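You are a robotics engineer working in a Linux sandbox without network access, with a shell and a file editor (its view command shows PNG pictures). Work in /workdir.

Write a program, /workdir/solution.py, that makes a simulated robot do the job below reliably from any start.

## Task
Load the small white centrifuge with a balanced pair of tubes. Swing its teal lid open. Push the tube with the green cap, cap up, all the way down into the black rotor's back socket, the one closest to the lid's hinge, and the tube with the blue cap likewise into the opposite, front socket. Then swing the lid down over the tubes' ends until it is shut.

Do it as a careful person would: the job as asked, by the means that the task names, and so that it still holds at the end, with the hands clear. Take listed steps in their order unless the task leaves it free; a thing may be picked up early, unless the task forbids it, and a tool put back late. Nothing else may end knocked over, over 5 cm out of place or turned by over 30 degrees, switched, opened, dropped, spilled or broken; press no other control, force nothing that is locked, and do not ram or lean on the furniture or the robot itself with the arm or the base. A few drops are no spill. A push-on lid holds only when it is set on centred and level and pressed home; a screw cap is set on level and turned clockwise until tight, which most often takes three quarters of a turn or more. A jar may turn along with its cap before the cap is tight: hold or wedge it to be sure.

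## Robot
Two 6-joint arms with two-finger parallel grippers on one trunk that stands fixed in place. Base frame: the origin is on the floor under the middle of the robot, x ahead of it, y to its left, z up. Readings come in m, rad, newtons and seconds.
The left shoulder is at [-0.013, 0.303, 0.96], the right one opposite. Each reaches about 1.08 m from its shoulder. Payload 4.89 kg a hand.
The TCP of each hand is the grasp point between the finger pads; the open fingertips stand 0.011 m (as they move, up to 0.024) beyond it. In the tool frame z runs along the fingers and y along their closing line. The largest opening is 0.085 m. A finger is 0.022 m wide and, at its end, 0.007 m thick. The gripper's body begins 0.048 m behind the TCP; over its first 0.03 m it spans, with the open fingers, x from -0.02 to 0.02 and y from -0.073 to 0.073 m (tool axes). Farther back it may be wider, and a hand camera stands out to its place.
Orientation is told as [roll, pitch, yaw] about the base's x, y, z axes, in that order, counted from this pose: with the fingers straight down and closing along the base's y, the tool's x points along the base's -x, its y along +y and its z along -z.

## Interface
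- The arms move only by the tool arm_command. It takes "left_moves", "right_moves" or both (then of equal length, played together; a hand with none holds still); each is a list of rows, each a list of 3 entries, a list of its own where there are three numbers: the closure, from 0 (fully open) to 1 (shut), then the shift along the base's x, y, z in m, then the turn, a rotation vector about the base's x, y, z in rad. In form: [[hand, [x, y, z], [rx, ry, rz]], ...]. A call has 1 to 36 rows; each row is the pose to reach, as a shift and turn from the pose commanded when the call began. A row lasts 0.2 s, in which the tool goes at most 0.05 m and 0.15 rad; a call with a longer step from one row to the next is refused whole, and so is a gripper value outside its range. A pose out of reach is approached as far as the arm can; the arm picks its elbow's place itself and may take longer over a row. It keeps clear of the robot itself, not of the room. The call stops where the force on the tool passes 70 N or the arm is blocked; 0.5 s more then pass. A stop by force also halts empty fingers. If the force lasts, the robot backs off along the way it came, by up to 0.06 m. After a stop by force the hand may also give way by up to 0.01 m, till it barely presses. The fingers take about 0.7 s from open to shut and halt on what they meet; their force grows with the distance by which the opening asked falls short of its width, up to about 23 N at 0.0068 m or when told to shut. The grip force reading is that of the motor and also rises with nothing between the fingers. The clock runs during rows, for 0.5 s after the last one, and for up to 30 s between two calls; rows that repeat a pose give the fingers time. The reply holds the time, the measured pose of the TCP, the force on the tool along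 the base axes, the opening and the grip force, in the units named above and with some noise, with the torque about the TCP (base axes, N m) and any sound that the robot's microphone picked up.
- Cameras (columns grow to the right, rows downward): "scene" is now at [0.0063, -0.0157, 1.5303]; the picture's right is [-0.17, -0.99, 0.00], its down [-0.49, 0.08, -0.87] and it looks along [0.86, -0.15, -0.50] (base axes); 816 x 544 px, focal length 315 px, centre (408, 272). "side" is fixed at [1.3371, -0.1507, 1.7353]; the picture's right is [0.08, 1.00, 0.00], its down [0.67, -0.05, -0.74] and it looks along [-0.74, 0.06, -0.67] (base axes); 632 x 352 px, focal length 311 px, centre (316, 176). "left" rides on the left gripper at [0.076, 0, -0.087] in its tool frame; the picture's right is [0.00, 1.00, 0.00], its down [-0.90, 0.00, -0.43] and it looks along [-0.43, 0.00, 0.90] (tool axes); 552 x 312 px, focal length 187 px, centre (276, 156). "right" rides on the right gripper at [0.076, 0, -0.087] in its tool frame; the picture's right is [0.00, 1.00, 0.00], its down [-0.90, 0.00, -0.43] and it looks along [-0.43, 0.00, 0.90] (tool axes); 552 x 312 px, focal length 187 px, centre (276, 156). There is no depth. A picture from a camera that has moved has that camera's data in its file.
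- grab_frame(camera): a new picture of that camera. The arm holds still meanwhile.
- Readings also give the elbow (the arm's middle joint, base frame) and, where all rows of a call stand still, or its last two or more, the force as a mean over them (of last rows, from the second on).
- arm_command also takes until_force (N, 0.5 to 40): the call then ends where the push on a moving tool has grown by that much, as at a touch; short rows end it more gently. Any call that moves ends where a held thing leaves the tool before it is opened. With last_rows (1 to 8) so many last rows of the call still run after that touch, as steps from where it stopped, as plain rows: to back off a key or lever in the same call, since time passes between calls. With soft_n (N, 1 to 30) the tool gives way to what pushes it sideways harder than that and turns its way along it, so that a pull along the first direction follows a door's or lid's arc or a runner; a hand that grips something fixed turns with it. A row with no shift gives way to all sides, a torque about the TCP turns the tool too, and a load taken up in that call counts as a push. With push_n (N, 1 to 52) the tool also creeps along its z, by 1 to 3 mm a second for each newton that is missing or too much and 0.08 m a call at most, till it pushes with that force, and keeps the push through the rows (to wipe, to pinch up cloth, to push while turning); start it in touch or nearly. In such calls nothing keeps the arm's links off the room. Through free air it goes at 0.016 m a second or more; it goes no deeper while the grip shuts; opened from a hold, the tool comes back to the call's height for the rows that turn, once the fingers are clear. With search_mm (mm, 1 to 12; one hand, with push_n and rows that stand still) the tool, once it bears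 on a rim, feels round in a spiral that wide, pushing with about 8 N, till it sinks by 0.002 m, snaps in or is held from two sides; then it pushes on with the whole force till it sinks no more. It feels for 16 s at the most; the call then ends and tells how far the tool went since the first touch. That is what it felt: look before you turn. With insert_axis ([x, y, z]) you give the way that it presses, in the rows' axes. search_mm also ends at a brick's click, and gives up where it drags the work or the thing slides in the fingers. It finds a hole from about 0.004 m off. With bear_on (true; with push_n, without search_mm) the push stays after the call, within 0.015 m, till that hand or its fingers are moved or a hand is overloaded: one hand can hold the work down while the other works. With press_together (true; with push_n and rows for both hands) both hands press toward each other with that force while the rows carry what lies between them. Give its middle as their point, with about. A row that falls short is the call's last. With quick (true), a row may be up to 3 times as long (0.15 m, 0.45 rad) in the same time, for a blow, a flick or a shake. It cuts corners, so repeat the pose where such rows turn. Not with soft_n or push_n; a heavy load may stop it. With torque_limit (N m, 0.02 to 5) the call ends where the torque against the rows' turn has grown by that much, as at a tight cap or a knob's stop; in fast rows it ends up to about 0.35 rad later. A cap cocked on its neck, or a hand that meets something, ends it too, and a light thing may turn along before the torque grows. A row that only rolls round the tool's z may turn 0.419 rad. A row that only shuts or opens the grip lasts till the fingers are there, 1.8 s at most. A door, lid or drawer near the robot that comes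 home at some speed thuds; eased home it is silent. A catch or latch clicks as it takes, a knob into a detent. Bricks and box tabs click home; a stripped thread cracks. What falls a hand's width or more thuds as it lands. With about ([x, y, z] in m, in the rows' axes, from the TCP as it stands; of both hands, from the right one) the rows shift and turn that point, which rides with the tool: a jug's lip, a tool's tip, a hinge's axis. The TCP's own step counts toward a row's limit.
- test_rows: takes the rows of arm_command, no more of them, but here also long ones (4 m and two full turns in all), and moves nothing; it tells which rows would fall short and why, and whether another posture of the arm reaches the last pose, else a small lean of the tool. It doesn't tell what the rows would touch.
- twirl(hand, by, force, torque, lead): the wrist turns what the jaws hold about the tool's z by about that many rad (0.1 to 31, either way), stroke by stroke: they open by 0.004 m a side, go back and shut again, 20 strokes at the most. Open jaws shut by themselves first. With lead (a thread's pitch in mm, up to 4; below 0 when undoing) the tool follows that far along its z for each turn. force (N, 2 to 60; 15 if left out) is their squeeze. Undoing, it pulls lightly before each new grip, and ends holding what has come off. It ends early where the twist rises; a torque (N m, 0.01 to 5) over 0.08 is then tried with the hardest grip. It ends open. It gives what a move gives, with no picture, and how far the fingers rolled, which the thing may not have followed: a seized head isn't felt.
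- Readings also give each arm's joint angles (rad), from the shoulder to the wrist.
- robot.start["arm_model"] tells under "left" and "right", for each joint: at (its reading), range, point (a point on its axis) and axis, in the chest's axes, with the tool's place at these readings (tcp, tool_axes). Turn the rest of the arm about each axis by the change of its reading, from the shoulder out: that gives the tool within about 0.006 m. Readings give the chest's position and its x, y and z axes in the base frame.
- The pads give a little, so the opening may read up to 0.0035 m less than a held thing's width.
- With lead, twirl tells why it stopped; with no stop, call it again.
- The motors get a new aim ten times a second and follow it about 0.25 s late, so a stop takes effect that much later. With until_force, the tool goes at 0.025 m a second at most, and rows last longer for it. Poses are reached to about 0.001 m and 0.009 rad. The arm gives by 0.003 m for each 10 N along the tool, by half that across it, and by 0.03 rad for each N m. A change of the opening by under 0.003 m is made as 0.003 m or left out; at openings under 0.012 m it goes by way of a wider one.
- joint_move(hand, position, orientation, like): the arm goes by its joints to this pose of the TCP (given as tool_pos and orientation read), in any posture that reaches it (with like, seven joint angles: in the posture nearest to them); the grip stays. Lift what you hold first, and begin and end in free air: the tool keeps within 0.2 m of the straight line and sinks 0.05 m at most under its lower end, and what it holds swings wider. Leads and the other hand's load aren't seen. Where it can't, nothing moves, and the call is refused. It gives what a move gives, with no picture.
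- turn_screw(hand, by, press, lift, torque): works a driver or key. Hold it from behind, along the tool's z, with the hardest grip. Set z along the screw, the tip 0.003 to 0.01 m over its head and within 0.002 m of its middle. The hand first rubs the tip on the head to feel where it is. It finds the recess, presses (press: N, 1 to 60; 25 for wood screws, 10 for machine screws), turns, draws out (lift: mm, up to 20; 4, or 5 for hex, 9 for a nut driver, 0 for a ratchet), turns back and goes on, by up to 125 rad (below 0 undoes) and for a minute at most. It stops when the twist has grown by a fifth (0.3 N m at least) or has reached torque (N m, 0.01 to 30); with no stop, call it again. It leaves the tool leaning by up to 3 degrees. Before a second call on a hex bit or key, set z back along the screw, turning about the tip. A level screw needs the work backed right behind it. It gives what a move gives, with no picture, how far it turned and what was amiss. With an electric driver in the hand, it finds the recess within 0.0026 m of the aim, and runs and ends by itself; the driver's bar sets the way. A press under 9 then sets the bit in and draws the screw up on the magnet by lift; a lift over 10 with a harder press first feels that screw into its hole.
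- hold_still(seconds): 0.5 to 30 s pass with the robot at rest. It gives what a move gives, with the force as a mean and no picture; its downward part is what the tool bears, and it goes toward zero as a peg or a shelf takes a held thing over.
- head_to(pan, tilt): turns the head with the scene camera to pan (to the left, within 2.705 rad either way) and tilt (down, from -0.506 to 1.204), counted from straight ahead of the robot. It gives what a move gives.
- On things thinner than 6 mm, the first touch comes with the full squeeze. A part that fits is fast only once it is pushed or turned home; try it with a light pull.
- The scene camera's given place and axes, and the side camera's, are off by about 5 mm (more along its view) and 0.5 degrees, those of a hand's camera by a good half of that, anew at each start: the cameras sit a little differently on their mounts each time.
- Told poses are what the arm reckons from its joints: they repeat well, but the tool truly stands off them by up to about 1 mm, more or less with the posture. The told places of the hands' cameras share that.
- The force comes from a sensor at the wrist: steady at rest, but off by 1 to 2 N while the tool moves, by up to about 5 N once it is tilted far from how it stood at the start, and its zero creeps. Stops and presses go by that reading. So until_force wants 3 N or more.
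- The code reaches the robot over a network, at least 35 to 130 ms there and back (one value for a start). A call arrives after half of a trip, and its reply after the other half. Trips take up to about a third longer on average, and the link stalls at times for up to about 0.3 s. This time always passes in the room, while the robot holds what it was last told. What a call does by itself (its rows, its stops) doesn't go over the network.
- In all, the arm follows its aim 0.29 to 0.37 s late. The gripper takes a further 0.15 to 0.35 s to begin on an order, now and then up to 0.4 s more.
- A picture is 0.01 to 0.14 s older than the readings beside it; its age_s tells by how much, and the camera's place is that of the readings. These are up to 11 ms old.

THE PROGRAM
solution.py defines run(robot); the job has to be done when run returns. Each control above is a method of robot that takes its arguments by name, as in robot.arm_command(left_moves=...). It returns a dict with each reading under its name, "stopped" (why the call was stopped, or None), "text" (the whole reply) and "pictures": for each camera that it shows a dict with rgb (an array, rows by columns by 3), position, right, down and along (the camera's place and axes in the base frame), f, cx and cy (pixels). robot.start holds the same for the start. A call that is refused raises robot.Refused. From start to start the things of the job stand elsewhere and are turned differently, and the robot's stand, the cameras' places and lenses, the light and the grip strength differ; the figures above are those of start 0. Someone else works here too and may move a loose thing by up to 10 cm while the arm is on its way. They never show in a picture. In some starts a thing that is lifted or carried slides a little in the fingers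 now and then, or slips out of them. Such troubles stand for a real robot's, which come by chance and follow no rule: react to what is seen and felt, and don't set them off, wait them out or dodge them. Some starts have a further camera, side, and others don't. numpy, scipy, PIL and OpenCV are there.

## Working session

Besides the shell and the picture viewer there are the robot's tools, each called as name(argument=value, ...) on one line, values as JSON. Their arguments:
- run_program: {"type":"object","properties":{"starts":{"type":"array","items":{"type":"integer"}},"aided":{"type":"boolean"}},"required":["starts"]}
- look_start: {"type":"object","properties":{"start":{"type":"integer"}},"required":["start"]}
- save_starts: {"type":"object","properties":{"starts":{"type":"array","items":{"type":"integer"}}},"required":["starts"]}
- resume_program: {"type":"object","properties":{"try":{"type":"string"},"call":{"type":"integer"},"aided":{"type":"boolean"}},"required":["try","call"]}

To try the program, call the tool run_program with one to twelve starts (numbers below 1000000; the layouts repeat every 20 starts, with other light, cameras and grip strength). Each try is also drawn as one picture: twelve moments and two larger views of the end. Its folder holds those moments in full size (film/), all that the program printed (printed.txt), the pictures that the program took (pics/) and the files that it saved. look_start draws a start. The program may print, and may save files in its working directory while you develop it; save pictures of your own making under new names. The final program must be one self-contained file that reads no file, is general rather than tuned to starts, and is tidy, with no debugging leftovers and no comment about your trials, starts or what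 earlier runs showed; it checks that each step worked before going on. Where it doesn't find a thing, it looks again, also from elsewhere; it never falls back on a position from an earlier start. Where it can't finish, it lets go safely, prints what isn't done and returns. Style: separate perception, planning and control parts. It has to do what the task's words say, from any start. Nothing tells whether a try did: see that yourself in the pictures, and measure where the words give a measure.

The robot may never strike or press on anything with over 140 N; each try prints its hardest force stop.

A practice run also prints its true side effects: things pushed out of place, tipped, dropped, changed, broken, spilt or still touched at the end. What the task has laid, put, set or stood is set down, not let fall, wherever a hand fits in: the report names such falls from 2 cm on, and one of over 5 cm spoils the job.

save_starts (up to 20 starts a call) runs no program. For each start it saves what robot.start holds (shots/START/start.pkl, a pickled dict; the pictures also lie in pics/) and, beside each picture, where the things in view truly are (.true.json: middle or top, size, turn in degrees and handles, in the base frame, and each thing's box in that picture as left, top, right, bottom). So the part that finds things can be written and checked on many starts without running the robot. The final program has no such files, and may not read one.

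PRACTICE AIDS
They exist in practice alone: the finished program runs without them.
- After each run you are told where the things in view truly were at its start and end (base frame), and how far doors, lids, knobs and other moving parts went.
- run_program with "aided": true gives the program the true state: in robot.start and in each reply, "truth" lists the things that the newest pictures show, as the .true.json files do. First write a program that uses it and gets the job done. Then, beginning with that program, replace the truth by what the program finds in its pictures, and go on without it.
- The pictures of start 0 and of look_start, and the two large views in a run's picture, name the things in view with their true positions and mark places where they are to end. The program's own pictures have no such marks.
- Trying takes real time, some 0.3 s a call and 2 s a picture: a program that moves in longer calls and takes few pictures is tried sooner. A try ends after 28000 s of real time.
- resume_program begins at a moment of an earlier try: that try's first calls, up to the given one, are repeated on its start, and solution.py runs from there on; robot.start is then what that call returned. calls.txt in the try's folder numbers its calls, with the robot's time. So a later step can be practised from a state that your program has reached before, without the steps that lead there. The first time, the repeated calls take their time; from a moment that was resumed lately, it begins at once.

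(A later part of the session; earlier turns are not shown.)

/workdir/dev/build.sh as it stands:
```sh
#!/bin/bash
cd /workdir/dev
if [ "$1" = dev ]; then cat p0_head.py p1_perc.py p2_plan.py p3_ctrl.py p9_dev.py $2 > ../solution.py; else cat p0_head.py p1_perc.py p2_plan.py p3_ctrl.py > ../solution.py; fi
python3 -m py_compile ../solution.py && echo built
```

run_program(starts=[7,10,11,12,13,15,16,17,18,19,20,25], aided=true)

```text
start 7: the program ran to its end; ended at 254 s after 135 calls; force stops 0; side effects: none; picture: runs/011_start7/film.png
truly, at the start (base frame, m): centrifuge lid middle [0.885, -0.15, 0.957], turned to -0.0 degrees (shut 0.0, open 95.0); suspension tube middle [0.533, -0.19, 0.787], turned -180.0 degrees; suspension tube middle [0.533, -0.07, 0.787], turned -180.0 degrees
truly, at the end (base frame, m): centrifuge lid middle [0.885, -0.15, 0.957], turned to 0.0 degrees (shut 0.0, open 95.0); suspension tube middle [0.941, -0.15, 0.892], turned -101.0 degrees; suspension tube middle [0.819, -0.15, 0.892], turned 101.0 degrees; centrifuge timer dial middle [0.677, -0.22, 0.826], turned to 0.0 degrees (shut 0.0, open 120.0); suspension tube middle [0.533, -0.15, 0.787], turned 162.0 degrees; centrifuge start key middle [0.664, -0.09, 0.802], slid to -0.0 (shut 0.0, open 0.003); suspension tube middle [0.533, -0.11, 0.787], turned -170.0 degrees; spin rack middle [0.533, -0.13, 0.76], turned -90.0 degrees; mortar middle [0.7, -0.43, 0.785], turned 180.0 degrees; centrifuge power switch middle [0.8, 0.019, 0.795], turned to -7.0 degrees (shut -7.0, open 7.0); pestle middle [0.45, -0.41, 0.759], turned -70.0 degrees
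truly, parts that move: centrifuge lid turns from 0 (shut) to 95 (open) degrees: -0 at the start, -0 to 88.4 on the way, 0 at the end; centrifuge timer dial turns from 0 (shut) to 120 (open) degrees: 0 at the start, 0 to 0 on the way, 0 at the end; centrifuge start key slides from 0 (shut) to 3 (open) mm: -0 at the start, -0 to -0 on the way, -0 at the end; centrifuge power switch turns from -7 (shut) to 7 (open) degrees: -7 at the start, -7 to -7 on the way, -7 at the end; planetary mill timer dial turns from 0 (shut) to 120 (open) degrees: 0 at the start, 0 to 0 on the way, 0 at the end; powder bench breaker lever turns from -28 (shut) to 28 (open) degrees: 28 at the start, 28 to 28 on the way, 28 at the end; centrifuge rotor turns from 0 (shut) to 360 (open) degrees: 0 at the start, 0 to 0.1 on the way, 0.1 at the end

start 10: the program ran to its end; ended at 252 s after 134 calls; force stops 0; side effects: none; picture: runs/011_start10/film.png
truly, at the start (base frame, m): centrifuge lid middle [0.885, -0.1, 0.957], turned to -0.0 degrees (shut 0.0, open 95.0); suspension tube middle [0.47, -0.073, 0.787], turned 180.0 degrees; suspension tube middle [0.47, 0.047, 0.787], turned 180.0 degrees
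truly, at the end (base frame, m): centrifuge lid middle [0.885, -0.1, 0.957], turned to -0.0 degrees (shut 0.0, open 95.0); suspension tube middle [0.942, -0.101, 0.892], turned 89.0 degrees; suspension tube middle [0.818, -0.101, 0.892], turned 100.0 degrees; centrifuge timer dial middle [0.677, -0.17, 0.826], turned to -0.0 degrees (shut 0.0, open 120.0); centrifuge start key middle [0.664, -0.04, 0.802], slid to -0.0 (shut 0.0, open 0.003); suspension tube middle [0.47, -0.033, 0.787], turned 162.0 degrees; suspension tube middle [0.47, 0.007, 0.787], turned -170.0 degrees; spin rack middle [0.47, -0.013, 0.76], turned -90.0 degrees; mortar middle [0.7, -0.38, 0.785], turned 180.0 degrees; pestle middle [0.45, -0.36, 0.759], turned -70.0 degrees
truly, parts that move: centrifuge lid turns from 0 (shut) to 95 (open) degrees: -0 at the start, -0 to 88.4 on the way, -0 at the end; centrifuge timer dial turns from 0 (shut) to 120 (open) degrees: -0 at the start, -0 to -0 on the way, -0 at the end; centrifuge start key slides from 0 (shut) to 3 (open) mm: -0 at the start, -0 to -0 on the way, -0 at the end; planetary mill timer dial turns from 0 (shut) to 120 (open) degrees: 0 at the start, 0 to 0 on the way, 0 at the end; powder bench breaker lever turns from -28 (shut) to 28 (open) degrees: 28 at the start, 28 to 28 on the way, 28 at the end; powder bench breaker test key slides from 0 (shut) to 3 (open) mm: -0 at the start, -0 to -0 on the way, -0 at the end; centrifuge rotor turns from 0 (shut) to 360 (open) degrees: 0 at the start, -0.2 to 0 on the way, -0.2 at the end; milling pedestal second drawer slides from 0 (shut) to 330 (open) mm: 0 at the start, 0 to 0 on the way, 0 at the end

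start 11: the program ran to its end; ended at 262 s after 136 calls; force stops 0; side effects: none; picture: runs/011_start11/film.png
truly, at the start (base frame, m): centrifuge lid middle [0.885, -0.1, 0.957], turned to -0.0 degrees (shut 0.0, open 95.0); suspension tube middle [0.378, -0.14, 0.787], turned -180.0 degrees; suspension tube middle [0.378, -0.02, 0.787], turned -180.0 degrees
truly, at the end (base frame, m): centrifuge lid middle [0.885, -0.1, 0.957], turned to 0.0 degrees (shut 0.0, open 95.0); suspension tube middle [0.943, -0.101, 0.892], turned 90.0 degrees; suspension tube middle [0.817, -0.101, 0.892], turned 102.0 degrees; centrifuge timer dial middle [0.677, -0.17, 0.826], turned to 0.0 degrees (shut 0.0, open 120.0); centrifuge start key middle [0.664, -0.04, 0.802], slid to -0.0 (shut 0.0, open 0.003); suspension tube middle [0.378, -0.1, 0.787], turned 162.0 degrees; suspension tube middle [0.378, -0.06, 0.787], turned -170.0 degrees; spin rack middle [0.378, -0.08, 0.76], turned -90.0 degrees; mortar middle [0.7, -0.38, 0.785], turned 180.0 degrees; pestle middle [0.45, -0.36, 0.759], turned -70.0 degrees
truly, parts that move: centrifuge lid turns from 0 (shut) to 95 (open) degrees: -0 at the start, -0 to 88.5 on the way, 0 at the end; centrifuge timer dial turns from 0 (shut) to 120 (open) degrees: 0 at the start, 0 to 0 on the way, 0 at the end; centrifuge start key slides from 0 (shut) to 3 (open) mm: -0 at the start, -0 to -0 on the way, -0 at the end; planetary mill timer dial turns from 0 (shut) to 120 (open) degrees: -0 at the start, -0 to -0 on the way, -0 at the end; powder bench breaker lever turns from -28 (shut) to 28 (open) degrees: 28 at the start, 28 to 28 on the way, 28 at the end; centrifuge rotor turns from 0 (shut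) to 360 (open) degrees: 0 at the start, 0 to 0.9 on the way, 0.6 at the end; milling pedestal second drawer slides from 0 (shut) to 330 (open) mm: 0 at the start, 0 to 0 on the way, 0 at the end

start 12: the program ran to its end; ended at 261 s after 140 calls; force stops 0; side effects: none; picture: runs/011_start12/film.png
truly, at the start (base frame, m): centrifuge lid middle [0.885, -0.1, 0.957], turned to -0.0 degrees (shut 0.0, open 95.0); suspension tube middle [0.615, -0.14, 0.787], turned 180.0 degrees; suspension tube middle [0.615, -0.02, 0.787], turned 180.0 degrees
truly, at the end (base frame, m): centrifuge lid middle [0.885, -0.1, 0.957], turned to -0.0 degrees (shut 0.0, open 95.0); suspension tube middle [0.941, -0.103, 0.892], turned -61.0 degrees; suspension tube middle [0.819, -0.1, 0.892], turned 50.0 degrees; centrifuge timer dial middle [0.677, -0.17, 0.826], turned to 0.0 degrees (shut 0.0, open 120.0); suspension tube middle [0.615, -0.1, 0.787], turned 162.0 degrees; centrifuge start key middle [0.664, -0.04, 0.802], slid to -0.0 (shut 0.0, open 0.003); suspension tube middle [0.615, -0.06, 0.787], turned -170.0 degrees; spin rack middle [0.615, -0.08, 0.76], turned -90.0 degrees; mortar middle [0.7, -0.38, 0.785], turned 180.0 degrees; pestle middle [0.45, -0.36, 0.759], turned -70.0 degrees
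truly, parts that move: centrifuge lid turns from 0 (shut) to 95 (open) degrees: -0 at the start, -0 to 88.4 on the way, -0 at the end; centrifuge timer dial turns from 0 (shut) to 120 (open) degrees: 0 at the start, 0 to 0 on the way, 0 at the end; centrifuge start key slides from 0 (shut) to 3 (open) mm: -0 at the start, -0 to -0 on the way, -0 at the end; planetary mill timer dial turns from 0 (shut) to 120 (open) degrees: 0 at the start, 0 to 0 on the way, 0 at the end; powder bench breaker lever turns from -28 (shut) to 28 (open) degrees: 28 at the start, 28 to 28 on the way, 28 at the end; powder bench breaker test key slides from 0 (shut) to 3 (open) mm: -0 at the start, -0 to -0 on the way, -0 at the end; centrifuge rotor turns from 0 (shut) to 360 (open) degrees: 0 at the start, -2.2 to 0 on the way, -2.2 at the end; milling pedestal second drawer slides from 0 (shut) to 330 (open) mm: 0 at the start, 0 to 0 on the way, 0 at the end

start 13: the program ran to its end; ended at 258 s after 139 calls; force stops 0; side effects: none; picture: runs/011_start13/film.png
truly, at the start (base frame, m): centrifuge lid middle [0.885, -0.15, 0.957], turned to -0.0 degrees (shut 0.0, open 95.0); suspension tube middle [0.547, -0.19, 0.787], turned 180.0 degrees; suspension tube middle [0.547, -0.07, 0.787], turned 180.0 degrees
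truly, at the end (base frame, m): centrifuge lid middle [0.885, -0.15, 0.957], turned to -0.0 degrees (shut 0.0, open 95.0); suspension tube middle [0.941, -0.152, 0.892], turned 101.0 degrees; suspension tube middle [0.816, -0.149, 0.892], turned 100.0 degrees; centrifuge timer dial middle [0.677, -0.22, 0.826], turned to 0.0 degrees (shut 0.0, open 120.0); suspension tube middle [0.547, -0.15, 0.787], turned 162.0 degrees; centrifuge start key middle [0.664, -0.09, 0.802], slid to -0.0 (shut 0.0, open 0.003); suspension tube middle [0.547, -0.11, 0.787], turned -170.0 degrees; spin rack middle [0.547, -0.13, 0.76], turned -90.0 degrees; mortar middle [0.7, -0.43, 0.785], turned 180.0 degrees; pestle middle [0.45, -0.41, 0.759], turned -70.0 degrees
truly, parts that move: centrifuge lid turns from 0 (shut) to 95 (open) degrees: -0 at the start, -0 to 89.3 on the way, -0 at the end; centrifuge timer dial turns from 0 (shut) to 120 (open) degrees: 0 at the start, 0 to 0 on the way, 0 at the end; centrifuge start key slides from 0 (shut) to 3 (open) mm: -0 at the start, -0 to -0 on the way, -0 at the end; planetary mill timer dial turns from 0 (shut) to 120 (open) degrees: 0 at the start, 0 to 0 on the way, 0 at the end; powder bench breaker lever turns from -28 (shut) to 28 (open) degrees: 28 at the start, 28 to 28 on the way, 28 at the end; powder bench breaker test key slides from 0 (shut) to 3 (open) mm: -0 at the start, -0 to -0 on the way, -0 at the end; centrifuge rotor turns from 0 (shut) to 360 (open) degrees: 0 at the start, -0.7 to 0 on the way, -0.7 at the end; centrifuge power switch turns from -7 (shut) to 7 (open) degrees: -7 at the start, -7 to -7 on the way, -7 at the end

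start 15: the program ran to its end; ended at 251 s after 135 calls; force stops 0; side effects: none; picture: runs/011_start15/film.png
truly, at the start (base frame, m): centrifuge lid middle [0.885, -0.1, 0.957], turned to -0.0 degrees (shut 0.0, open 95.0); suspension tube middle [0.47, -0.109, 0.787], turned 180.0 degrees; suspension tube middle [0.47, 0.011, 0.787], turned 180.0 degrees
truly, at the end (base frame, m): centrifuge lid middle [0.885, -0.1, 0.957], turned to 0.0 degrees (shut 0.0, open 95.0); suspension tube middle [0.941, -0.102, 0.892], turned 89.0 degrees; suspension tube middle [0.817, -0.1, 0.892], turned 101.0 degrees; centrifuge timer dial middle [0.677, -0.17, 0.826], turned to -0.0 degrees (shut 0.0, open 120.0); centrifuge start key middle [0.664, -0.04, 0.802], slid to -0.0 (shut 0.0, open 0.003); suspension tube middle [0.47, -0.069, 0.787], turned 162.0 degrees; suspension tube middle [0.47, -0.029, 0.787], turned -170.0 degrees; spin rack middle [0.47, -0.049, 0.76], turned -90.0 degrees; mortar middle [0.7, -0.38, 0.785], turned 180.0 degrees; pestle middle [0.45, -0.36, 0.759], turned -70.0 degrees
truly, parts that move: centrifuge lid turns from 0 (shut) to 95 (open) degrees: -0 at the start, -0 to 88.2 on the way, 0 at the end; centrifuge timer dial turns from 0 (shut) to 120 (open) degrees: -0 at the start, -0 to -0 on the way, -0 at the end; centrifuge start key slides from 0 (shut) to 3 (open) mm: -0 at the start, -0 to -0 on the way, -0 at the end; planetary mill timer dial turns from 0 (shut) to 120 (open) degrees: 0 at the start, 0 to 0 on the way, 0 at the end; centrifuge rotor turns from 0 (shut) to 360 (open) degrees: 0 at the start, -1.2 to 0 on the way, -1.2 at the end; milling pedestal second drawer slides from 0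 (shut) to 330 (open) mm: 0 at the start, 0 to 0 on the way, 0 at the end; centrifuge power switch turns from -7 (shut) to 7 (open) degrees: -7 at the start, -7 to -7 on the way, -7 at the end

start 16: the program ran to its end; ended at 254 s after 137 calls; force stops 0; side effects: none; picture: runs/011_start16/film.png
truly, at the start (base frame, m): centrifuge lid middle [0.885, -0.15, 0.957], turned to -0.0 degrees (shut 0.0, open 95.0); suspension tube middle [0.565, -0.19, 0.787], turned 180.0 degrees; suspension tube middle [0.565, -0.07, 0.787], turned 180.0 degrees
truly, at the end (base frame, m): centrifuge lid middle [0.885, -0.15, 0.957], turned to 0.0 degrees (shut 0.0, open 95.0); suspension tube middle [0.94, -0.15, 0.892], turned 90.0 degrees; suspension tube middle [0.817, -0.149, 0.892], turned 101.0 degrees; centrifuge timer dial middle [0.677, -0.22, 0.826], turned to 0.0 degrees (shut 0.0, open 120.0); suspension tube middle [0.565, -0.15, 0.787], turned 162.0 degrees; centrifuge start key middle [0.664, -0.09, 0.802], slid to -0.0 (shut 0.0, open 0.003); suspension tube middle [0.565, -0.11, 0.787], turned -170.0 degrees; spin rack middle [0.565, -0.13, 0.76], turned -90.0 degrees; mortar middle [0.7, -0.43, 0.785], turned 180.0 degrees; pestle middle [0.45, -0.41, 0.759], turned -70.0 degrees
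truly, parts that move: centrifuge lid turns from 0 (shut) to 95 (open) degrees: -0 at the start, -0 to 88.8 on the way, 0 at the end; centrifuge timer dial turns from 0 (shut) to 120 (open) degrees: 0 at the start, 0 to 0 on the way, 0 at the end; centrifuge start key slides from 0 (shut) to 3 (open) mm: -0 at the start, -0 to -0 on the way, -0 at the end; planetary mill timer dial turns from 0 (shut) to 120 (open) degrees: -0 at the start, -0 to -0 on the way, -0 at the end; powder bench breaker lever turns from -28 (shut) to 28 (open) degrees: 28 at the start, 28 to 28 on the way, 28 at the end; centrifuge rotor turns from 0 (shut) to 360 (open) degrees: 0 at the start, -0.2 to 0.1 on the way, -0.2 at the end; milling pedestal second drawer slides from 0 (shut) to 330 (open) mm: 0 at the start, 0 to 0 on the way, 0 at the end; centrifuge power switch turns from -7 (shut) to 7 (open) degrees: -7 at the start, -7 to -7 on the way, -7 at the end

start 17: the program ran to its end; ended at 259 s after 136 calls; force stops 0; side effects: none; picture: runs/011_start17/film.png
truly, at the start (base frame, m): centrifuge lid middle [0.885, 0.15, 0.957], turned to -0.0 degrees (shut 0.0, open 95.0); suspension tube middle [0.47, 0.03, 0.787], turned 180.0 degrees; suspension tube middle [0.47, 0.15, 0.787], turned 180.0 degrees
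truly, at the end (base frame, m): centrifuge lid middle [0.885, 0.15, 0.957], turned to -0.0 degrees (shut 0.0, open 95.0); suspension tube middle [0.942, 0.15, 0.892], turned -104.0 degrees; suspension tube middle [0.818, 0.151, 0.892], turned 101.0 degrees; centrifuge timer dial middle [0.677, 0.08, 0.826], turned to -0.0 degrees (shut 0.0, open 120.0); centrifuge start key middle [0.664, 0.21, 0.802], slid to -0.0 (shut 0.0, open 0.003); suspension tube middle [0.47, 0.11, 0.787], turned -170.0 degrees; suspension tube middle [0.47, 0.07, 0.787], turned 162.0 degrees; spin rack middle [0.47, 0.09, 0.76], turned -90.0 degrees; planetary mill timer dial middle [0.617, 0.54, 0.833], turned to -0.0 degrees (shut 0.0, open 120.0)
truly, parts that move: centrifuge lid turns from 0 (shut) to 95 (open) degrees: -0 at the start, -0 to 87.9 on the way, -0 at the end; centrifuge timer dial turns from 0 (shut) to 120 (open) degrees: -0 at the start, -0 to -0 on the way, -0 at the end; centrifuge start key slides from 0 (shut) to 3 (open) mm: -0 at the start, -0 to -0 on the way, -0 at the end; planetary mill timer dial turns from 0 (shut) to 120 (open) degrees: -0 at the start, -0 to -0 on the way, -0 at the end; centrifuge rotor turns from 0 (shut) to 360 (open) degrees: 0 at the start, -0.1 to 0.4 on the way, 0.4 at the end; milling pedestal second drawer slides from 0 (shut) to 330 (open) mm: 0 at the start, 0 to 0 on the way, 0 at the end

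start 18: the program ran to its end; ended at 269 s after 135 calls; force stops 0; side effects: none; picture: runs/011_start18/film.png
truly, at the start (base frame, m): centrifuge lid middle [0.885, -0.05, 0.957], turned to -0.0 degrees (shut 0.0, open 95.0); suspension tube middle [0.381, -0.09, 0.787], turned 180.0 degrees; suspension tube middle [0.381, 0.03, 0.787], turned 180.0 degrees
truly, at the end (base frame, m): centrifuge lid middle [0.885, -0.05, 0.957], turned to -0.0 degrees (shut 0.0, open 95.0); suspension tube middle [0.94, -0.05, 0.892], turned 90.0 degrees; suspension tube middle [0.818, -0.049, 0.892], turned 103.0 degrees; centrifuge timer dial middle [0.677, -0.12, 0.826], turned to 0.0 degrees (shut 0.0, open 120.0); centrifuge start key middle [0.664, 0.01, 0.802], slid to -0.0 (shut 0.0, open 0.003); suspension tube middle [0.381, -0.05, 0.787], turned 162.0 degrees; suspension tube middle [0.381, -0.01, 0.787], turned -170.0 degrees; spin rack middle [0.381, -0.03, 0.76], turned -90.0 degrees; mortar middle [0.7, -0.33, 0.785], turned 180.0 degrees; centrifuge power switch middle [0.8, 0.118, 0.795], turned to -7.0 degrees (shut -7.0, open 7.0); pestle middle [0.45, -0.31, 0.759], turned -70.0 degrees
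truly, parts that move: centrifuge lid turns from 0 (shut) to 95 (open) degrees: -0 at the start, -0 to 85.8 on the way, -0 at the end; centrifuge timer dial turns from 0 (shut) to 120 (open) degrees: 0 at the start, 0 to 0 on the way, 0 at the end; centrifuge start key slides from 0 (shut) to 3 (open) mm: -0 at the start, -0 to -0 on the way, -0 at the end; centrifuge power switch turns from -7 (shut) to 7 (open) degrees: -7 at the start, -7 to -7 on the way, -7 at the end; planetary mill timer dial turns from 0 (shut) to 120 (open) degrees: 0 at the start, 0 to 0 on the way, 0 at the end; centrifuge rotor turns from 0 (shut) to 360 (open) degrees: 0 at the start, -0.3 to 0 on the way, -0.3 at the end; milling pedestal second drawer slides from 0 (shut) to 330 (open) mm: 0 at the start, 0 to 0 on the way, 0 at the end

start 19: the program ran to its end; ended at 266 s after 135 calls; force stops 0; side effects: none; picture: runs/011_start19/film.png
truly, at the start (base frame, m): centrifuge lid middle [0.885, -0.1, 0.957], turned to -0.0 degrees (shut 0.0, open 95.0); suspension tube middle [0.47, -0.228, 0.787], turned 180.0 degrees; suspension tube middle [0.47, -0.108, 0.787], turned 180.0 degrees
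truly, at the end (base frame, m): centrifuge lid middle [0.885, -0.1, 0.957], turned to 0.0 degrees (shut 0.0, open 95.0); suspension tube middle [0.94, -0.102, 0.892], turned -91.0 degrees; suspension tube middle [0.817, -0.102, 0.892], turned 100.0 degrees; centrifuge timer dial middle [0.677, -0.17, 0.826], turned to 0.0 degrees (shut 0.0, open 120.0); centrifuge start key middle [0.664, -0.04, 0.802], slid to -0.0 (shut 0.0, open 0.003); suspension tube middle [0.47, -0.148, 0.787], turned -170.0 degrees; suspension tube middle [0.47, -0.188, 0.787], turned 162.0 degrees; spin rack middle [0.47, -0.168, 0.76], turned -90.0 degrees; mortar middle [0.7, -0.38, 0.785], turned 180.0 degrees; pestle middle [0.45, -0.36, 0.759], turned -70.0 degrees
truly, parts that move: centrifuge lid turns from 0 (shut) to 95 (open) degrees: -0 at the start, -0 to 88.7 on the way, 0 at the end; centrifuge timer dial turns from 0 (shut) to 120 (open) degrees: 0 at the start, 0 to 0 on the way, 0 at the end; centrifuge start key slides from 0 (shut) to 3 (open) mm: -0 at the start, -0 to -0 on the way, -0 at the end; planetary mill timer dial turns from 0 (shut) to 120 (open) degrees: 0 at the start, 0 to 0 on the way, 0 at the end; centrifuge rotor turns from 0 (shut) to 360 (open) degrees: 0 at the start, -0.3 to 0.1 on the way, -0.3 at the end; milling pedestal second drawer slides from 0 (shut) to 330 (open) mm: 0 at the start, 0 to 0 on the way, 0 at the end

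start 20: the program ran to its end; ended at 268 s after 136 calls; force stops 0; side effects: none; picture: runs/011_start20/film.png
truly, at the start (base frame, m): centrifuge lid middle [0.935, -0.15, 0.957], turned to -0.0 degrees (shut 0.0, open 95.0); suspension tube middle [0.594, -0.19, 0.787], turned 180.0 degrees; suspension tube middle [0.594, -0.07, 0.787], turned 180.0 degrees
truly, at the end (base frame, m): centrifuge lid middle [0.935, -0.15, 0.957], turned to 0.0 degrees (shut 0.0, open 95.0); suspension tube middle [0.991, -0.152, 0.892], turned 89.0 degrees; suspension tube middle [0.867, -0.15, 0.892], turned 101.0 degrees; centrifuge timer dial middle [0.727, -0.22, 0.826], turned to 0.0 degrees (shut 0.0, open 120.0); suspension tube middle [0.594, -0.15, 0.787], turned 162.0 degrees; centrifuge start key middle [0.714, -0.09, 0.802], slid to -0.0 (shut 0.0, open 0.003); suspension tube middle [0.594, -0.11, 0.787], turned -170.0 degrees; spin rack middle [0.594, -0.13, 0.76], turned -90.0 degrees; mortar middle [0.75, -0.43, 0.785], turned 180.0 degrees; pestle middle [0.5, -0.41, 0.759], turned -70.0 degrees
truly, parts that move: centrifuge lid turns from 0 (shut) to 95 (open) degrees: -0 at the start, -0 to 82.8 on the way, 0 at the end; centrifuge timer dial turns from 0 (shut) to 120 (open) degrees: 0 at the start, 0 to 0 on the way, 0 at the end; centrifuge start key slides from 0 (shut) to 3 (open) mm: -0 at the start, -0 to -0 on the way, -0 at the end; planetary mill timer dial turns from 0 (shut) to 120 (open) degrees: 0 at the start, 0 to 0 on the way, 0 at the end; powder bench breaker lever turns from -28 (shut) to 28 (open) degrees: 28 at the start, 28 to 28 on the way, 28 at the end; powder bench breaker test key slides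 from 0 (shut) to 3 (open) mm: -0 at the start, -0 to -0 on the way, -0 at the end; centrifuge rotor turns from 0 (shut) to 360 (open) degrees: 0 at the start, -0.8 to 0.5 on the way, -0.8 at the end; milling pedestal second drawer slides from 0 (shut) to 330 (open) mm: 0 at the start, 0 to 0 on the way, 0 at the end

start 25: the program ran to its end; ended at 263 s after 135 calls; force stops 0; side effects: none; picture: runs/011_start25/film.png
truly, at the start (base frame, m): centrifuge lid middle [0.885, -0.15, 0.957], turned to -0.0 degrees (shut 0.0, open 95.0); suspension tube middle [0.427, -0.19, 0.787], turned 180.0 degrees; suspension tube middle [0.427, -0.07, 0.787], turned 180.0 degrees
truly, at the end (base frame, m): centrifuge lid middle [0.885, -0.15, 0.957], turned to -0.0 degrees (shut 0.0, open 95.0); suspension tube middle [0.942, -0.15, 0.892], turned -100.0 degrees; suspension tube middle [0.817, -0.151, 0.892], turned 104.0 degrees; centrifuge timer dial middle [0.677, -0.22, 0.826], turned to 0.0 degrees (shut 0.0, open 120.0); centrifuge start key middle [0.664, -0.09, 0.802], slid to -0.0 (shut 0.0, open 0.003); suspension tube middle [0.427, -0.15, 0.787], turned 162.0 degrees; suspension tube middle [0.427, -0.11, 0.787], turned -170.0 degrees; spin rack middle [0.427, -0.13, 0.76], turned -90.0 degrees; mortar middle [0.7, -0.43, 0.785], turned 180.0 degrees; pestle middle [0.45, -0.41, 0.759], turned -70.0 degrees
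truly, parts that move: centrifuge lid turns from 0 (shut) to 95 (open) degrees: -0 at the start, -0 to 88.1 on the way, -0 at the end; centrifuge timer dial turns from 0 (shut) to 120 (open) degrees: 0 at the start, 0 to 0 on the way, 0 at the end; centrifuge start key slides from 0 (shut) to 3 (open) mm: -0 at the start, -0 to -0 on the way, -0 at the end; planetary mill timer dial turns from 0 (shut) to 120 (open) degrees: -0 at the start, -0 to -0 on the way, -0 at the end; centrifuge rotor turns from 0 (shut) to 360 (open) degrees: 0 at the start, -0.3 to 0.2 on the way, -0.3 at the end; milling pedestal second drawer slides from 0 (shut) to 330 (open) mm: 0 at the start, 0 to 0 on the way, 0 at the end
```

```bash
cd /workdir/dev && python3 ev.py 011_ | cut -c1-220
```

```text
/011_start10 8 open_lid lid:88.2 
   34 inspect_rotor 41 search_bench g[ 0.469 -0.074  0.824](1.9) grip:22 52 pick 58 insert 60 push_home 
   64 inspect_rotor g[ 0.942 -0.102  0.928](1.7) 71 search_bench b[0.47  0.046 0.824](1.9) grip:15 82 pick 88 insert 90 push_home 
   94 inspect_rotor g[ 0.941 -0.103  0.929](1.6) b[ 0.818 -0.102  0.929](1.6) 
   101 shut_lid lid:88.5 lid:-0.2
/011_start11 8 open_lid lid:88.8 
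   34 inspect_rotor 41 search_bench g[ 0.377 -0.141  0.824](1.9) grip:22 52 pick 58 insert 60 push_home 
   64 inspect_rotor g[ 0.942 -0.102  0.929](1.7) 71 search_bench b[ 0.377 -0.021  0.824](1.9) grip:15 82 pick 88 insert 90 push_home 
   94 inspect_rotor g[ 0.942 -0.102  0.929](1.7) b[ 0.817 -0.102  0.927](1.6) 
   101 shut_lid lid:88.9 lid:-0.5
/011_start12 8 open_lid lid:88.5 
   34 inspect_rotor 41 search_bench g[ 0.616 -0.142  0.824](1.8) g[ 0.616 -0.142  0.824](1.8) grip:22 52 pick 59 insert 61 push_home 
   65 inspect_rotor g[ 0.942 -0.103  0.928](1.7) 72 search_bench b[ 0.616 -0.022  0.823](1.9) grip:15 85 pick 91 insert 93 push_home 
   97 inspect_rotor g[ 0.942 -0.105  0.928](1.7) b[ 0.82  -0.102  0.928](1.6) 
   104 shut_lid lid:88.7 lid:-0.6
/011_start13 8 open_lid lid:89.0 
   34 inspect_rotor 41 search_bench g[ 0.548 -0.19   0.824](1.9) g[ 0.635 -0.258  0.827](0.3) g[ 0.611 -0.158  0.869](-0.2) grip:18 52 pick 58 insert 60 push_home 
   64 inspect_rotor g[ 0.941 -0.152  0.929](1.6) 71 search_bench b[ 0.548 -0.07   0.824](1.9) grip:15 84 pick 90 insert 92 push_home 
   96 inspect_rotor g[ 0.942 -0.152  0.928](1.7) b[ 0.817 -0.149  0.928](1.5) 
   103 shut_lid lid:89.5 lid:-0.1
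/011_start15 8 open_lid lid:88.3 
   34 inspect_rotor 41 search_bench g[ 0.47  -0.109  0.824](1.9) grip:22 52 pick 58 insert 60 push_home 
   64 inspect_rotor g[ 0.941 -0.1    0.929](1.8) 71 search_bench b[0.47  0.012 0.824](1.9) grip:15 82 pick 88 insert 90 push_home 
   94 inspect_rotor g[ 0.941 -0.101  0.929](1.7) b[ 0.817 -0.099  0.929](1.7) 
   101 shut_lid lid:88.5 lid:-0.4
/011_start16 8 open_lid lid:88.5 
   34 inspect_rotor 41 search_bench g[ 0.565 -0.19   0.825](1.9) g[ 0.6   -0.183  0.906](-0.4) grip:18 52 pick 58 insert 60 push_home 
   64 inspect_rotor g[ 0.94  -0.149  0.931](1.6) 71 search_bench b[ 0.566 -0.07   0.825](1.9) grip:15 84 pick 90 insert 92 push_home 
   96 inspect_rotor g[ 0.94  -0.149  0.931](1.7) b[ 0.818 -0.149  0.93 ](1.7) 
   103 shut_lid lid:89.1 lid:-0.4
/011_start17 8 open_lid lid:88.1 
   34 inspect_rotor 41 search_bench g[0.47  0.031 0.823](1.9) grip:18 52 pick 58 insert 60 push_home 
   64 inspect_rotor g[0.941 0.151 0.928](1.7) 71 search_bench b[0.47  0.151 0.823](1.9) grip:15 82 pick 88 insert 90 push_home 
   94 inspect_rotor g[0.941 0.151 0.928](1.7) b[0.819 0.152 0.927](1.5) 
   101 shut_lid lid:88.2 lid:-0.4
/011_start18 8 open_lid lid:85.6 
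   34 inspect_rotor 41 search_bench g[ 0.38  -0.089  0.824](1.9) grip:28 52 pick 58 insert 60 push_home 
   64 inspect_rotor g[ 0.94  -0.048  0.929](1.6) 71 search_bench b[0.38  0.03  0.825](1.9) grip:15 82 pick 88 insert 90 push_home 
   94 inspect_rotor g[ 0.94  -0.049  0.93 ](1.6) b[ 0.817 -0.048  0.929](1.6) 
   101 shut_lid lid:85.9 lid:-0.6
/011_start19 8 open_lid lid:88.5 
   34 inspect_rotor 41 search_bench g[ 0.47  -0.231  0.825](1.8) grip:22 52 pick 58 insert 60 push_home 
   64 inspect_rotor g[ 0.94  -0.106  0.93 ](1.5) 71 search_bench b[ 0.47  -0.111  0.825](1.8) grip:15 82 pick 88 insert 90 push_home 
   94 inspect_rotor g[ 0.94  -0.106  0.929](1.5) b[ 0.818 -0.105  0.93 ](1.7) 
   101 shut_lid lid:88.8 lid:-0.6
/011_start20 8 open_lid lid:82.6 
   33 inspect_rotor 40 search_bench g[ 0.593 -0.189  0.824](1.9) grip:30 51 pick 57 insert 59 push_home 
   63 inspect_rotor g[ 0.989 -0.148  0.929](1.6) 70 search_bench b[ 0.593 -0.069  0.824](1.9) grip:15 83 pick 89 insert 91 push_home 
   95 inspect_rotor g[ 0.989 -0.15   0.929](1.6) b[ 0.865 -0.148  0.928](1.7) 
   102 shut_lid lid:82.8 lid:-0.2
/011_start25 8 open_lid lid:88.2 
   34 inspect_rotor 41 search_bench g[ 0.426 -0.189  0.825](1.9) grip:18 52 pick 58 insert 60 push_home 
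   64 inspect_rotor g[ 0.941 -0.148  0.929](1.7) 71 search_bench b[ 0.426 -0.069  0.824](1.9) grip:15 82 pick 88 insert 90 push_home 
   94 inspect_rotor g[ 0.941 -0.149  0.929](1.7) b[ 0.817 -0.15   0.928](1.7) 
   101 shut_lid lid:88.5 lid:-0.5
s/011_start7 8 open_lid lid:88.4 
   34 inspect_rotor 41 search_bench g[ 0.533 -0.191  0.824](1.9) g[ 0.653 -0.265  0.794][ 0.02 -1.   -0.01](0.5) grip:18 52 pick 58 insert 60 push_home 
   64 inspect_rotor g[ 0.94  -0.151  0.928](1.6) 71 search_bench b[ 0.533 -0.071  0.824](1.9) grip:15 82 pick 88 insert 90 push_home 
   94 inspect_rotor g[ 0.941 -0.151  0.928](1.7) b[ 0.82  -0.151  0.928](1.6) 
   101 shut_lid lid:88.7 lid:-0.1
```

```bash
cd /workdir/dev && cat > x_drop.py <<'E'

_DROP = dict(done=False, n=0)
_ZONE = (-0.27, 0.0)
def _hook(p, name, kw, st):
    if name != "arm_command" or st[:3] != ["play", "move", "insert"] or _DROP["done"]: return
    key = next(k for k in kw if k.endswith("_moves")); rows = kw[key]; hand = key[:-6]
    if len(rows) < 12: return
    rng = np.random.default_rng(int(p.start["pictures"]["scene"]["f"] * 1000) + _SEED)
    which = int(rng.random() < 0.4)
    _DROP["n"] += 1
    if _DROP["n"] <= which: return
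    hinge = [e for e in p.rec if e.get("fn") == "fit_shut_lid"][-1]["out"]["pose"]
    at = next(e["reply"] for e in p.rec[::-1] if "reply" in e and hand + "_tool_pos" in e["reply"])[hand + "_tool_pos"]
    xs = np.array([at[0] + r[1][0] - hinge[0] for r in rows]); zs = np.array([at[2] + r[1][2] for r in rows])
    ok = np.flatnonzero((xs > _ZONE[0]) & (xs < _ZONE[1]) & (zs > 1.045))
    k = max(int(rng.choice(ok)) - int(rng.integers(0, 2)), 1)
    rows = rows + [list(rows[-1]) for _ in range(10)]
    kw[key] = [[0.62 if k <= i < k + 3 else 1.0, r[1], r[2]] for i, r in enumerate(rows)][max(0, 0):k + 9][:36]
    _DROP["done"] = True
    print("DROP", which, k, round(xs[k], 3))
_HOOK = _hook
_SEED = 1
E
./build.sh dev x_drop.py
```

```text
built
```

run_program(starts=[26,27,28,29,30,31,32,33], aided=true)

```text
start 26: the program ran to its end; ended at 289 s after 149 calls; force stops 0; side effects: none; picture: runs/012_start26/film.png
truly, at the start (base frame, m): centrifuge lid middle [0.885, -0.15, 0.957], turned to -0.0 degrees (shut 0.0, open 95.0); suspension tube middle [0.365, -0.19, 0.787], turned 180.0 degrees; suspension tube middle [0.365, -0.07, 0.787], turned 180.0 degrees
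truly, at the end (base frame, m): centrifuge lid middle [0.885, -0.15, 0.957], turned to -0.0 degrees (shut 0.0, open 95.0); suspension tube middle [0.942, -0.151, 0.892], turned -47.0 degrees; suspension tube middle [0.817, -0.151, 0.892], turned 101.0 degrees; centrifuge timer dial middle [0.677, -0.22, 0.826], turned to 0.0 degrees (shut 0.0, open 120.0); centrifuge start key middle [0.664, -0.09, 0.802], slid to -0.0 (shut 0.0, open 0.003); suspension tube middle [0.365, -0.15, 0.787], turned 162.0 degrees; suspension tube middle [0.365, -0.11, 0.787], turned -170.0 degrees; spin rack middle [0.365, -0.13, 0.76], turned -90.0 degrees; mortar middle [0.7, -0.43, 0.785], turned 180.0 degrees; centrifuge power switch middle [0.8, 0.018, 0.795], turned to -7.0 degrees (shut -7.0, open 7.0); pestle middle [0.45, -0.41, 0.759], turned -70.0 degrees
truly, parts that move: centrifuge lid turns from 0 (shut) to 95 (open) degrees: -0 at the start, -0 to 88.2 on the way, -0 at the end; centrifuge timer dial turns from 0 (shut) to 120 (open) degrees: 0 at the start, 0 to 0 on the way, 0 at the end; centrifuge start key slides from 0 (shut) to 3 (open) mm: -0 at the start, -0 to -0 on the way, -0 at the end; centrifuge power switch turns from -7 (shut) to 7 (open) degrees: -7 at the start, -7 to -7 on the way, -7 at the end; planetary mill timer dial turns from 0 (shut) to 120 (open) degrees: 0 at the start, 0 to 0 on the way, 0 at the end; powder bench breaker lever turns from -28 (shut) to 28 (open) degrees: 28 at the start, 28 to 28 on the way, 28 at the end; centrifuge rotor turns from 0 (shut) to 360 (open) degrees: 0 at the start, 0 to 1.1 on the way, 0.8 at the end; milling pedestal second drawer slides from 0 (shut) to 330 (open) mm: 0 at the start, 0 to 0 on the way, 0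 at the end
DROP 0 25 -0.281

start 27: the program ran to its end; ended at 126 s after 66 calls; force stops 0; side effects: none; picture: runs/012_start27/film.png
truly, at the start (base frame, m): centrifuge lid middle [0.885, -0.15, 0.957], turned to -0.0 degrees (shut 0.0, open 95.0); suspension tube middle [0.533, -0.19, 0.787], turned 180.0 degrees; suspension tube middle [0.533, -0.07, 0.787], turned 180.0 degrees
truly, at the end (base frame, m): centrifuge lid middle [1.042, -0.15, 1.117], turned to 88.8 degrees (shut 0.0, open 95.0); suspension tube middle [0.942, -0.198, 0.861], turned 128.0 degrees; centrifuge back socket top [0.942, -0.15, 0.85], turned -90.0 degrees; suspension tube middle [0.533, -0.07, 0.787], turned 180.0 degrees; centrifuge front socket top [0.818, -0.15, 0.85], turned -90.0 degrees; centrifuge rotor middle [0.88, -0.15, 0.851], turned to -0.1 degrees (shut 0.0, open 360.0); centrifuge timer dial middle [0.677, -0.22, 0.826], turned to -0.0 degrees (shut 0.0, open 120.0); centrifuge start key middle [0.664, -0.09, 0.802], slid to -0.0 (shut 0.0, open 0.003); mortar middle [0.7, -0.43, 0.785], turned 180.0 degrees; suspension tube middle [0.533, -0.15, 0.787], turned 162.0 degrees; suspension tube middle [0.533, -0.11, 0.787], turned -170.0 degrees; spin rack middle [0.533, -0.13, 0.76], turned -90.0 degrees
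truly, parts that move: centrifuge lid turns from 0 (shut) to 95 (open) degrees: -0 at the start, -0 to 88.8 on the way, 88.8 at the end; centrifuge timer dial turns from 0 (shut) to 120 (open) degrees: -0 at the start, -0 to -0 on the way, -0 at the end; centrifuge start key slides from 0 (shut) to 3 (open) mm: -0 at the start, -0 to -0 on the way, -0 at the end; planetary mill timer dial turns from 0 (shut) to 120 (open) degrees: 0 at the start, 0 to 0 on the way, 0 at the end; centrifuge rotor turns from 0 (shut) to 360 (open) degrees: 0 at the start, -0.1 to 0 on the way, -0.1 at the end; milling pedestal second drawer slides from 0 (shut) to 330 (open) mm: 0 at the start, 0 to 0 on the way, 0 at the end
DROP 0 26 -0.185
Stopped: the green tube lies where the hand can't take it. Not done: load the green tube, load the blue tube, shut the lid.

start 28: the program ran to its end; ended at 211 s after 98 calls; force stops 0; side effects: none; picture: runs/012_start28/film.png
truly, at the start (base frame, m): centrifuge lid middle [0.885, -0.2, 0.957], turned to -0.0 degrees (shut 0.0, open 95.0); suspension tube middle [0.47, -0.142, 0.787], turned 180.0 degrees; suspension tube middle [0.47, -0.022, 0.787], turned 180.0 degrees
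truly, at the end (base frame, m): centrifuge lid middle [1.038, -0.2, 1.117], turned to 87.5 degrees (shut 0.0, open 95.0); suspension tube middle [0.941, -0.2, 0.892], turned 100.0 degrees; centrifuge back socket top [0.942, -0.2, 0.85], turned -90.0 degrees; suspension tube middle [0.925, -0.23, 0.861], turned -91.0 degrees; centrifuge front socket top [0.818, -0.201, 0.85], turned -90.0 degrees; centrifuge rotor middle [0.88, -0.2, 0.851], turned to 0.5 degrees (shut 0.0, open 360.0); centrifuge timer dial middle [0.677, -0.27, 0.826], turned to 0.0 degrees (shut 0.0, open 120.0); centrifuge power switch middle [0.8, -0.032, 0.795], turned to -7.0 degrees (shut -7.0, open 7.0); centrifuge start key middle [0.664, -0.14, 0.802], slid to -0.0 (shut 0.0, open 0.003)
truly, parts that move: centrifuge lid turns from 0 (shut) to 95 (open) degrees: -0 at the start, -0 to 87.5 on the way, 87.5 at the end; centrifuge timer dial turns from 0 (shut) to 120 (open) degrees: 0 at the start, 0 to 0 on the way, 0 at the end; centrifuge start key slides from 0 (shut) to 3 (open) mm: -0 at the start, -0 to -0 on the way, -0 at the end; centrifuge power switch turns from -7 (shut) to 7 (open) degrees: -7 at the start, -7 to -7 on the way, -7 at the end; planetary mill timer dial turns from 0 (shut) to 120 (open) degrees: 0 at the start, 0 to 0 on the way, 0 at the end; centrifuge rotor turns from 0 (shut) to 360 (open) degrees: 0 at the start, 0 to 0.5 on the way, 0.5 at the end; milling pedestal second drawer slides from 0 (shut) to 330 (open) mm: 0 at the start, 0 to 0 on the way, 0 at the end
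DROP 1 25 -0.227
Stopped: the blue tube lies where the hand can't take it. Not done: load the blue tube, shut the lid.

start 29: the program ran to its end; ended at 134 s after 66 calls; force stops 0; side effects: none; picture: runs/012_start29/film.png
truly, at the start (base frame, m): centrifuge lid middle [0.885, -0.2, 0.957], turned to -0.0 degrees (shut 0.0, open 95.0); suspension tube middle [0.47, -0.334, 0.787], turned 180.0 degrees; suspension tube middle [0.47, -0.214, 0.787], turned 180.0 degrees
truly, at the end (base frame, m): centrifuge lid middle [1.039, -0.2, 1.117], turned to 88.0 degrees (shut 0.0, open 95.0); suspension tube middle [0.913, -0.297, 0.858], turned 106.0 degrees; centrifuge back socket top [0.942, -0.2, 0.85], turned -90.0 degrees; suspension tube middle [0.47, -0.214, 0.787], turned 180.0 degrees; centrifuge front socket top [0.818, -0.2, 0.85], turned -90.0 degrees; centrifuge rotor middle [0.88, -0.2, 0.851], turned to 0.0 degrees (shut 0.0, open 360.0); centrifuge timer dial middle [0.677, -0.27, 0.826], turned to 0.0 degrees (shut 0.0, open 120.0); centrifuge power switch middle [0.8, -0.032, 0.795], turned to -7.0 degrees (shut -7.0, open 7.0); centrifuge start key middle [0.664, -0.14, 0.802], slid to -0.0 (shut 0.0, open 0.003); mortar middle [0.7, -0.48, 0.785], turned 180.0 degrees
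truly, parts that move: centrifuge lid turns from 0 (shut) to 95 (open) degrees: -0 at the start, -0 to 88 on the way, 88 at the end; centrifuge timer dial turns from 0 (shut) to 120 (open) degrees: 0 at the start, 0 to 0 on the way, 0 at the end; centrifuge start key slides from 0 (shut) to 3 (open) mm: -0 at the start, -0 to -0 on the way, -0 at the end; centrifuge power switch turns from -7 (shut) to 7 (open) degrees: -7 at the start, -7 to -7 on the way, -7 at the end; planetary mill timer dial turns from 0 (shut) to 120 (open) degrees: 0 at the start, 0 to 0 on the way, 0 at the end; powder bench breaker lever turns from -28 (shut) to 28 (open) degrees: 28 at the start, 28 to 28 on the way, 28 at the end; centrifuge rotor turns from 0 (shut) to 360 (open) degrees: 0 at the start, 0 to 0 on the way, 0 at the end; milling pedestal second drawer slides from 0 (shut) to 330 (open) mm: 0 at the start, 0 to 0 on the way, 0 at the end
DROP 0 26 -0.147
Stopped: the green tube lies where the hand can't take it. Not done: load the green tube, load the blue tube, shut the lid.

start 30: the program ran to its end; ended at 135 s after 68 calls; force stops 0; side effects: none; picture: runs/012_start30/film.png
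truly, at the start (base frame, m): centrifuge lid middle [0.885, -0.1, 0.957], turned to -0.0 degrees (shut 0.0, open 95.0); suspension tube middle [0.47, -0.073, 0.787], turned 180.0 degrees; suspension tube middle [0.47, 0.047, 0.787], turned 180.0 degrees
truly, at the end (base frame, m): centrifuge lid middle [1.043, -0.1, 1.117], turned to 89.3 degrees (shut 0.0, open 95.0); suspension tube middle [0.96, -0.16, 0.858], turned -35.0 degrees; centrifuge back socket top [0.942, -0.101, 0.85], turned -90.0 degrees; suspension tube middle [0.47, 0.047, 0.787], turned 180.0 degrees; centrifuge front socket top [0.818, -0.1, 0.85], turned -90.0 degrees; centrifuge rotor middle [0.88, -0.1, 0.851], turned to -0.1 degrees (shut 0.0, open 360.0); centrifuge timer dial middle [0.677, -0.17, 0.826], turned to 0.0 degrees (shut 0.0, open 120.0); centrifuge start key middle [0.664, -0.04, 0.802], slid to -0.0 (shut 0.0, open 0.003)
truly, parts that move: centrifuge lid turns from 0 (shut) to 95 (open) degrees: -0 at the start, -0 to 89.3 on the way, 89.3 at the end; centrifuge timer dial turns from 0 (shut) to 120 (open) degrees: 0 at the start, 0 to 0 on the way, 0 at the end; centrifuge start key slides from 0 (shut) to 3 (open) mm: -0 at the start, -0 to -0 on the way, -0 at the end; planetary mill timer dial turns from 0 (shut) to 120 (open) degrees: 0 at the start, 0 to 0 on the way, 0 at the end; centrifuge rotor turns from 0 (shut) to 360 (open) degrees: 0 at the start, -0.1 to 0 on the way, -0.1 at the end; milling pedestal second drawer slides from 0 (shut) to 330 (open) mm: 0 at the start, 0 to 0 on the way, 0 at the end
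DROP 0 29 -0.103
Stopped: the green tube lies where the hand can't take it. Not done: load the green tube, load the blue tube, shut the lid.

start 31: the program ran to its end; ended at 7 s after 10 calls; force stops 0; side effects: none; picture: runs/012_start31/film.png
truly, at the start (base frame, m): centrifuge lid middle [0.885, -0.1, 0.957], turned to -0.0 degrees (shut 0.0, open 95.0); suspension tube middle [0.378, -0.14, 0.787], turned -180.0 degrees; suspension tube middle [0.378, -0.02, 0.787], turned -180.0 degrees
truly, at the end (base frame, m): centrifuge lid middle [0.885, -0.1, 0.957], turned to -0.0 degrees (shut 0.0, open 95.0); suspension tube middle [0.378, -0.14, 0.787], turned -180.0 degrees; suspension tube middle [0.378, -0.02, 0.787], turned -180.0 degrees
truly, parts that move: centrifuge lid turns from 0 (shut) to 95 (open) degrees: -0 at the start, -0 to -0 on the way, -0 at the end
Stopped: the centrifuge wasn't found. Not done: open the lid, load the green tube, load the blue tube, shut the lid.

start 32: the program ran to its end; ended at 136 s after 69 calls; force stops 0; side effects: none; picture: runs/012_start32/film.png
truly, at the start (base frame, m): centrifuge lid middle [0.885, -0.1, 0.957], turned to -0.0 degrees (shut 0.0, open 95.0); suspension tube middle [0.615, -0.14, 0.787], turned 180.0 degrees; suspension tube middle [0.615, -0.02, 0.787], turned 180.0 degrees
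truly, at the end (base frame, m): centrifuge lid middle [1.041, -0.1, 1.117], turned to 88.5 degrees (shut 0.0, open 95.0); suspension tube middle [0.948, -0.134, 0.861], turned -95.0 degrees; centrifuge back socket top [0.942, -0.1, 0.85], turned -90.0 degrees; suspension tube middle [0.615, -0.02, 0.787], turned 180.0 degrees; centrifuge front socket top [0.818, -0.1, 0.85], turned -90.0 degrees; centrifuge rotor middle [0.88, -0.1, 0.851], turned to -0.1 degrees (shut 0.0, open 360.0); centrifuge timer dial middle [0.677, -0.17, 0.826], turned to 0.0 degrees (shut 0.0, open 120.0); centrifuge start key middle [0.664, -0.04, 0.802], slid to -0.0 (shut 0.0, open 0.003); suspension tube middle [0.615, -0.1, 0.787], turned 162.0 degrees; suspension tube middle [0.615, -0.06, 0.787], turned -170.0 degrees; spin rack middle [0.615, -0.08, 0.76], turned -90.0 degrees
truly, parts that move: centrifuge lid turns from 0 (shut) to 95 (open) degrees: -0 at the start, -0 to 88.5 on the way, 88.5 at the end; centrifuge timer dial turns from 0 (shut) to 120 (open) degrees: 0 at the start, 0 to 0 on the way, 0 at the end; centrifuge start key slides from 0 (shut) to 3 (open) mm: -0 at the start, -0 to -0 on the way, -0 at the end; planetary mill timer dial turns from 0 (shut) to 120 (open) degrees: 0 at the start, 0 to 0 on the way, 0 at the end; powder bench breaker lever turns from -28 (shut) to 28 (open) degrees: 28 at the start, 28 to 28 on the way, 28 at the end; powder bench breaker test key slides from 0 (shut) to 3 (open) mm: -0 at the start, -0 to -0 on the way, -0 at the end; centrifuge rotor turns from 0 (shut) to 360 (open) degrees: 0 at the start, -0.1 to 0 on the way, -0.1 at the end; milling pedestal second drawer slides from 0 (shut) to 330 (open) mm: 0 at the start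, 0 to 0 on the way, 0 at the end
DROP 0 30 -0.144
Stopped: the green tube lies where the hand can't take it. Not done: load the green tube, load the blue tube, shut the lid.

start 33: the program ran to its end; ended at 282 s after 149 calls; force stops 0; side effects: none; picture: runs/012_start33/film.png
truly, at the start (base frame, m): centrifuge lid middle [0.885, -0.15, 0.957], turned to -0.0 degrees (shut 0.0, open 95.0); suspension tube middle [0.547, -0.19, 0.787], turned -180.0 degrees; suspension tube middle [0.547, -0.07, 0.787], turned -180.0 degrees
truly, at the end (base frame, m): centrifuge lid middle [0.885, -0.15, 0.957], turned to 0.0 degrees (shut 0.0, open 95.0); suspension tube middle [0.942, -0.153, 0.892], turned -96.0 degrees; suspension tube middle [0.817, -0.15, 0.892], turned 101.0 degrees; centrifuge timer dial middle [0.677, -0.22, 0.826], turned to 0.0 degrees (shut 0.0, open 120.0); suspension tube middle [0.547, -0.15, 0.787], turned 162.0 degrees; centrifuge start key middle [0.664, -0.09, 0.802], slid to -0.0 (shut 0.0, open 0.003); suspension tube middle [0.547, -0.11, 0.787], turned -170.0 degrees; spin rack middle [0.547, -0.13, 0.76], turned -90.0 degrees; mortar middle [0.7, -0.43, 0.785], turned 180.0 degrees; pestle middle [0.45, -0.41, 0.759], turned -70.0 degrees
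truly, parts that move: centrifuge lid turns from 0 (shut) to 95 (open) degrees: -0 at the start, -0 to 88.6 on the way, 0 at the end; centrifuge timer dial turns from 0 (shut) to 120 (open) degrees: 0 at the start, 0 to 0 on the way, 0 at the end; centrifuge start key slides from 0 (shut) to 3 (open) mm: -0 at the start, -0 to -0 on the way, -0 at the end; planetary mill timer dial turns from 0 (shut) to 120 (open) degrees: -0 at the start, -0 to -0 on the way, -0 at the end; powder bench breaker lever turns from -28 (shut) to 28 (open) degrees: 28 at the start, 28 to 28 on the way, 28 at the end; centrifuge rotor turns from 0 (shut) to 360 (open) degrees: 0 at the start, -1.1 to 0.7 on the way, -1.1 at the end; milling pedestal second drawer slides from 0 (shut) to 330 (open) mm: 0 at the start, 0 to 0 on the way, 0 at the end; centrifuge power switch turns from -7 (shut) to 7 (open) degrees: -7 at the start, -7 to -7 on the way, -7 at the end
DROP 0 25 -0.102
```

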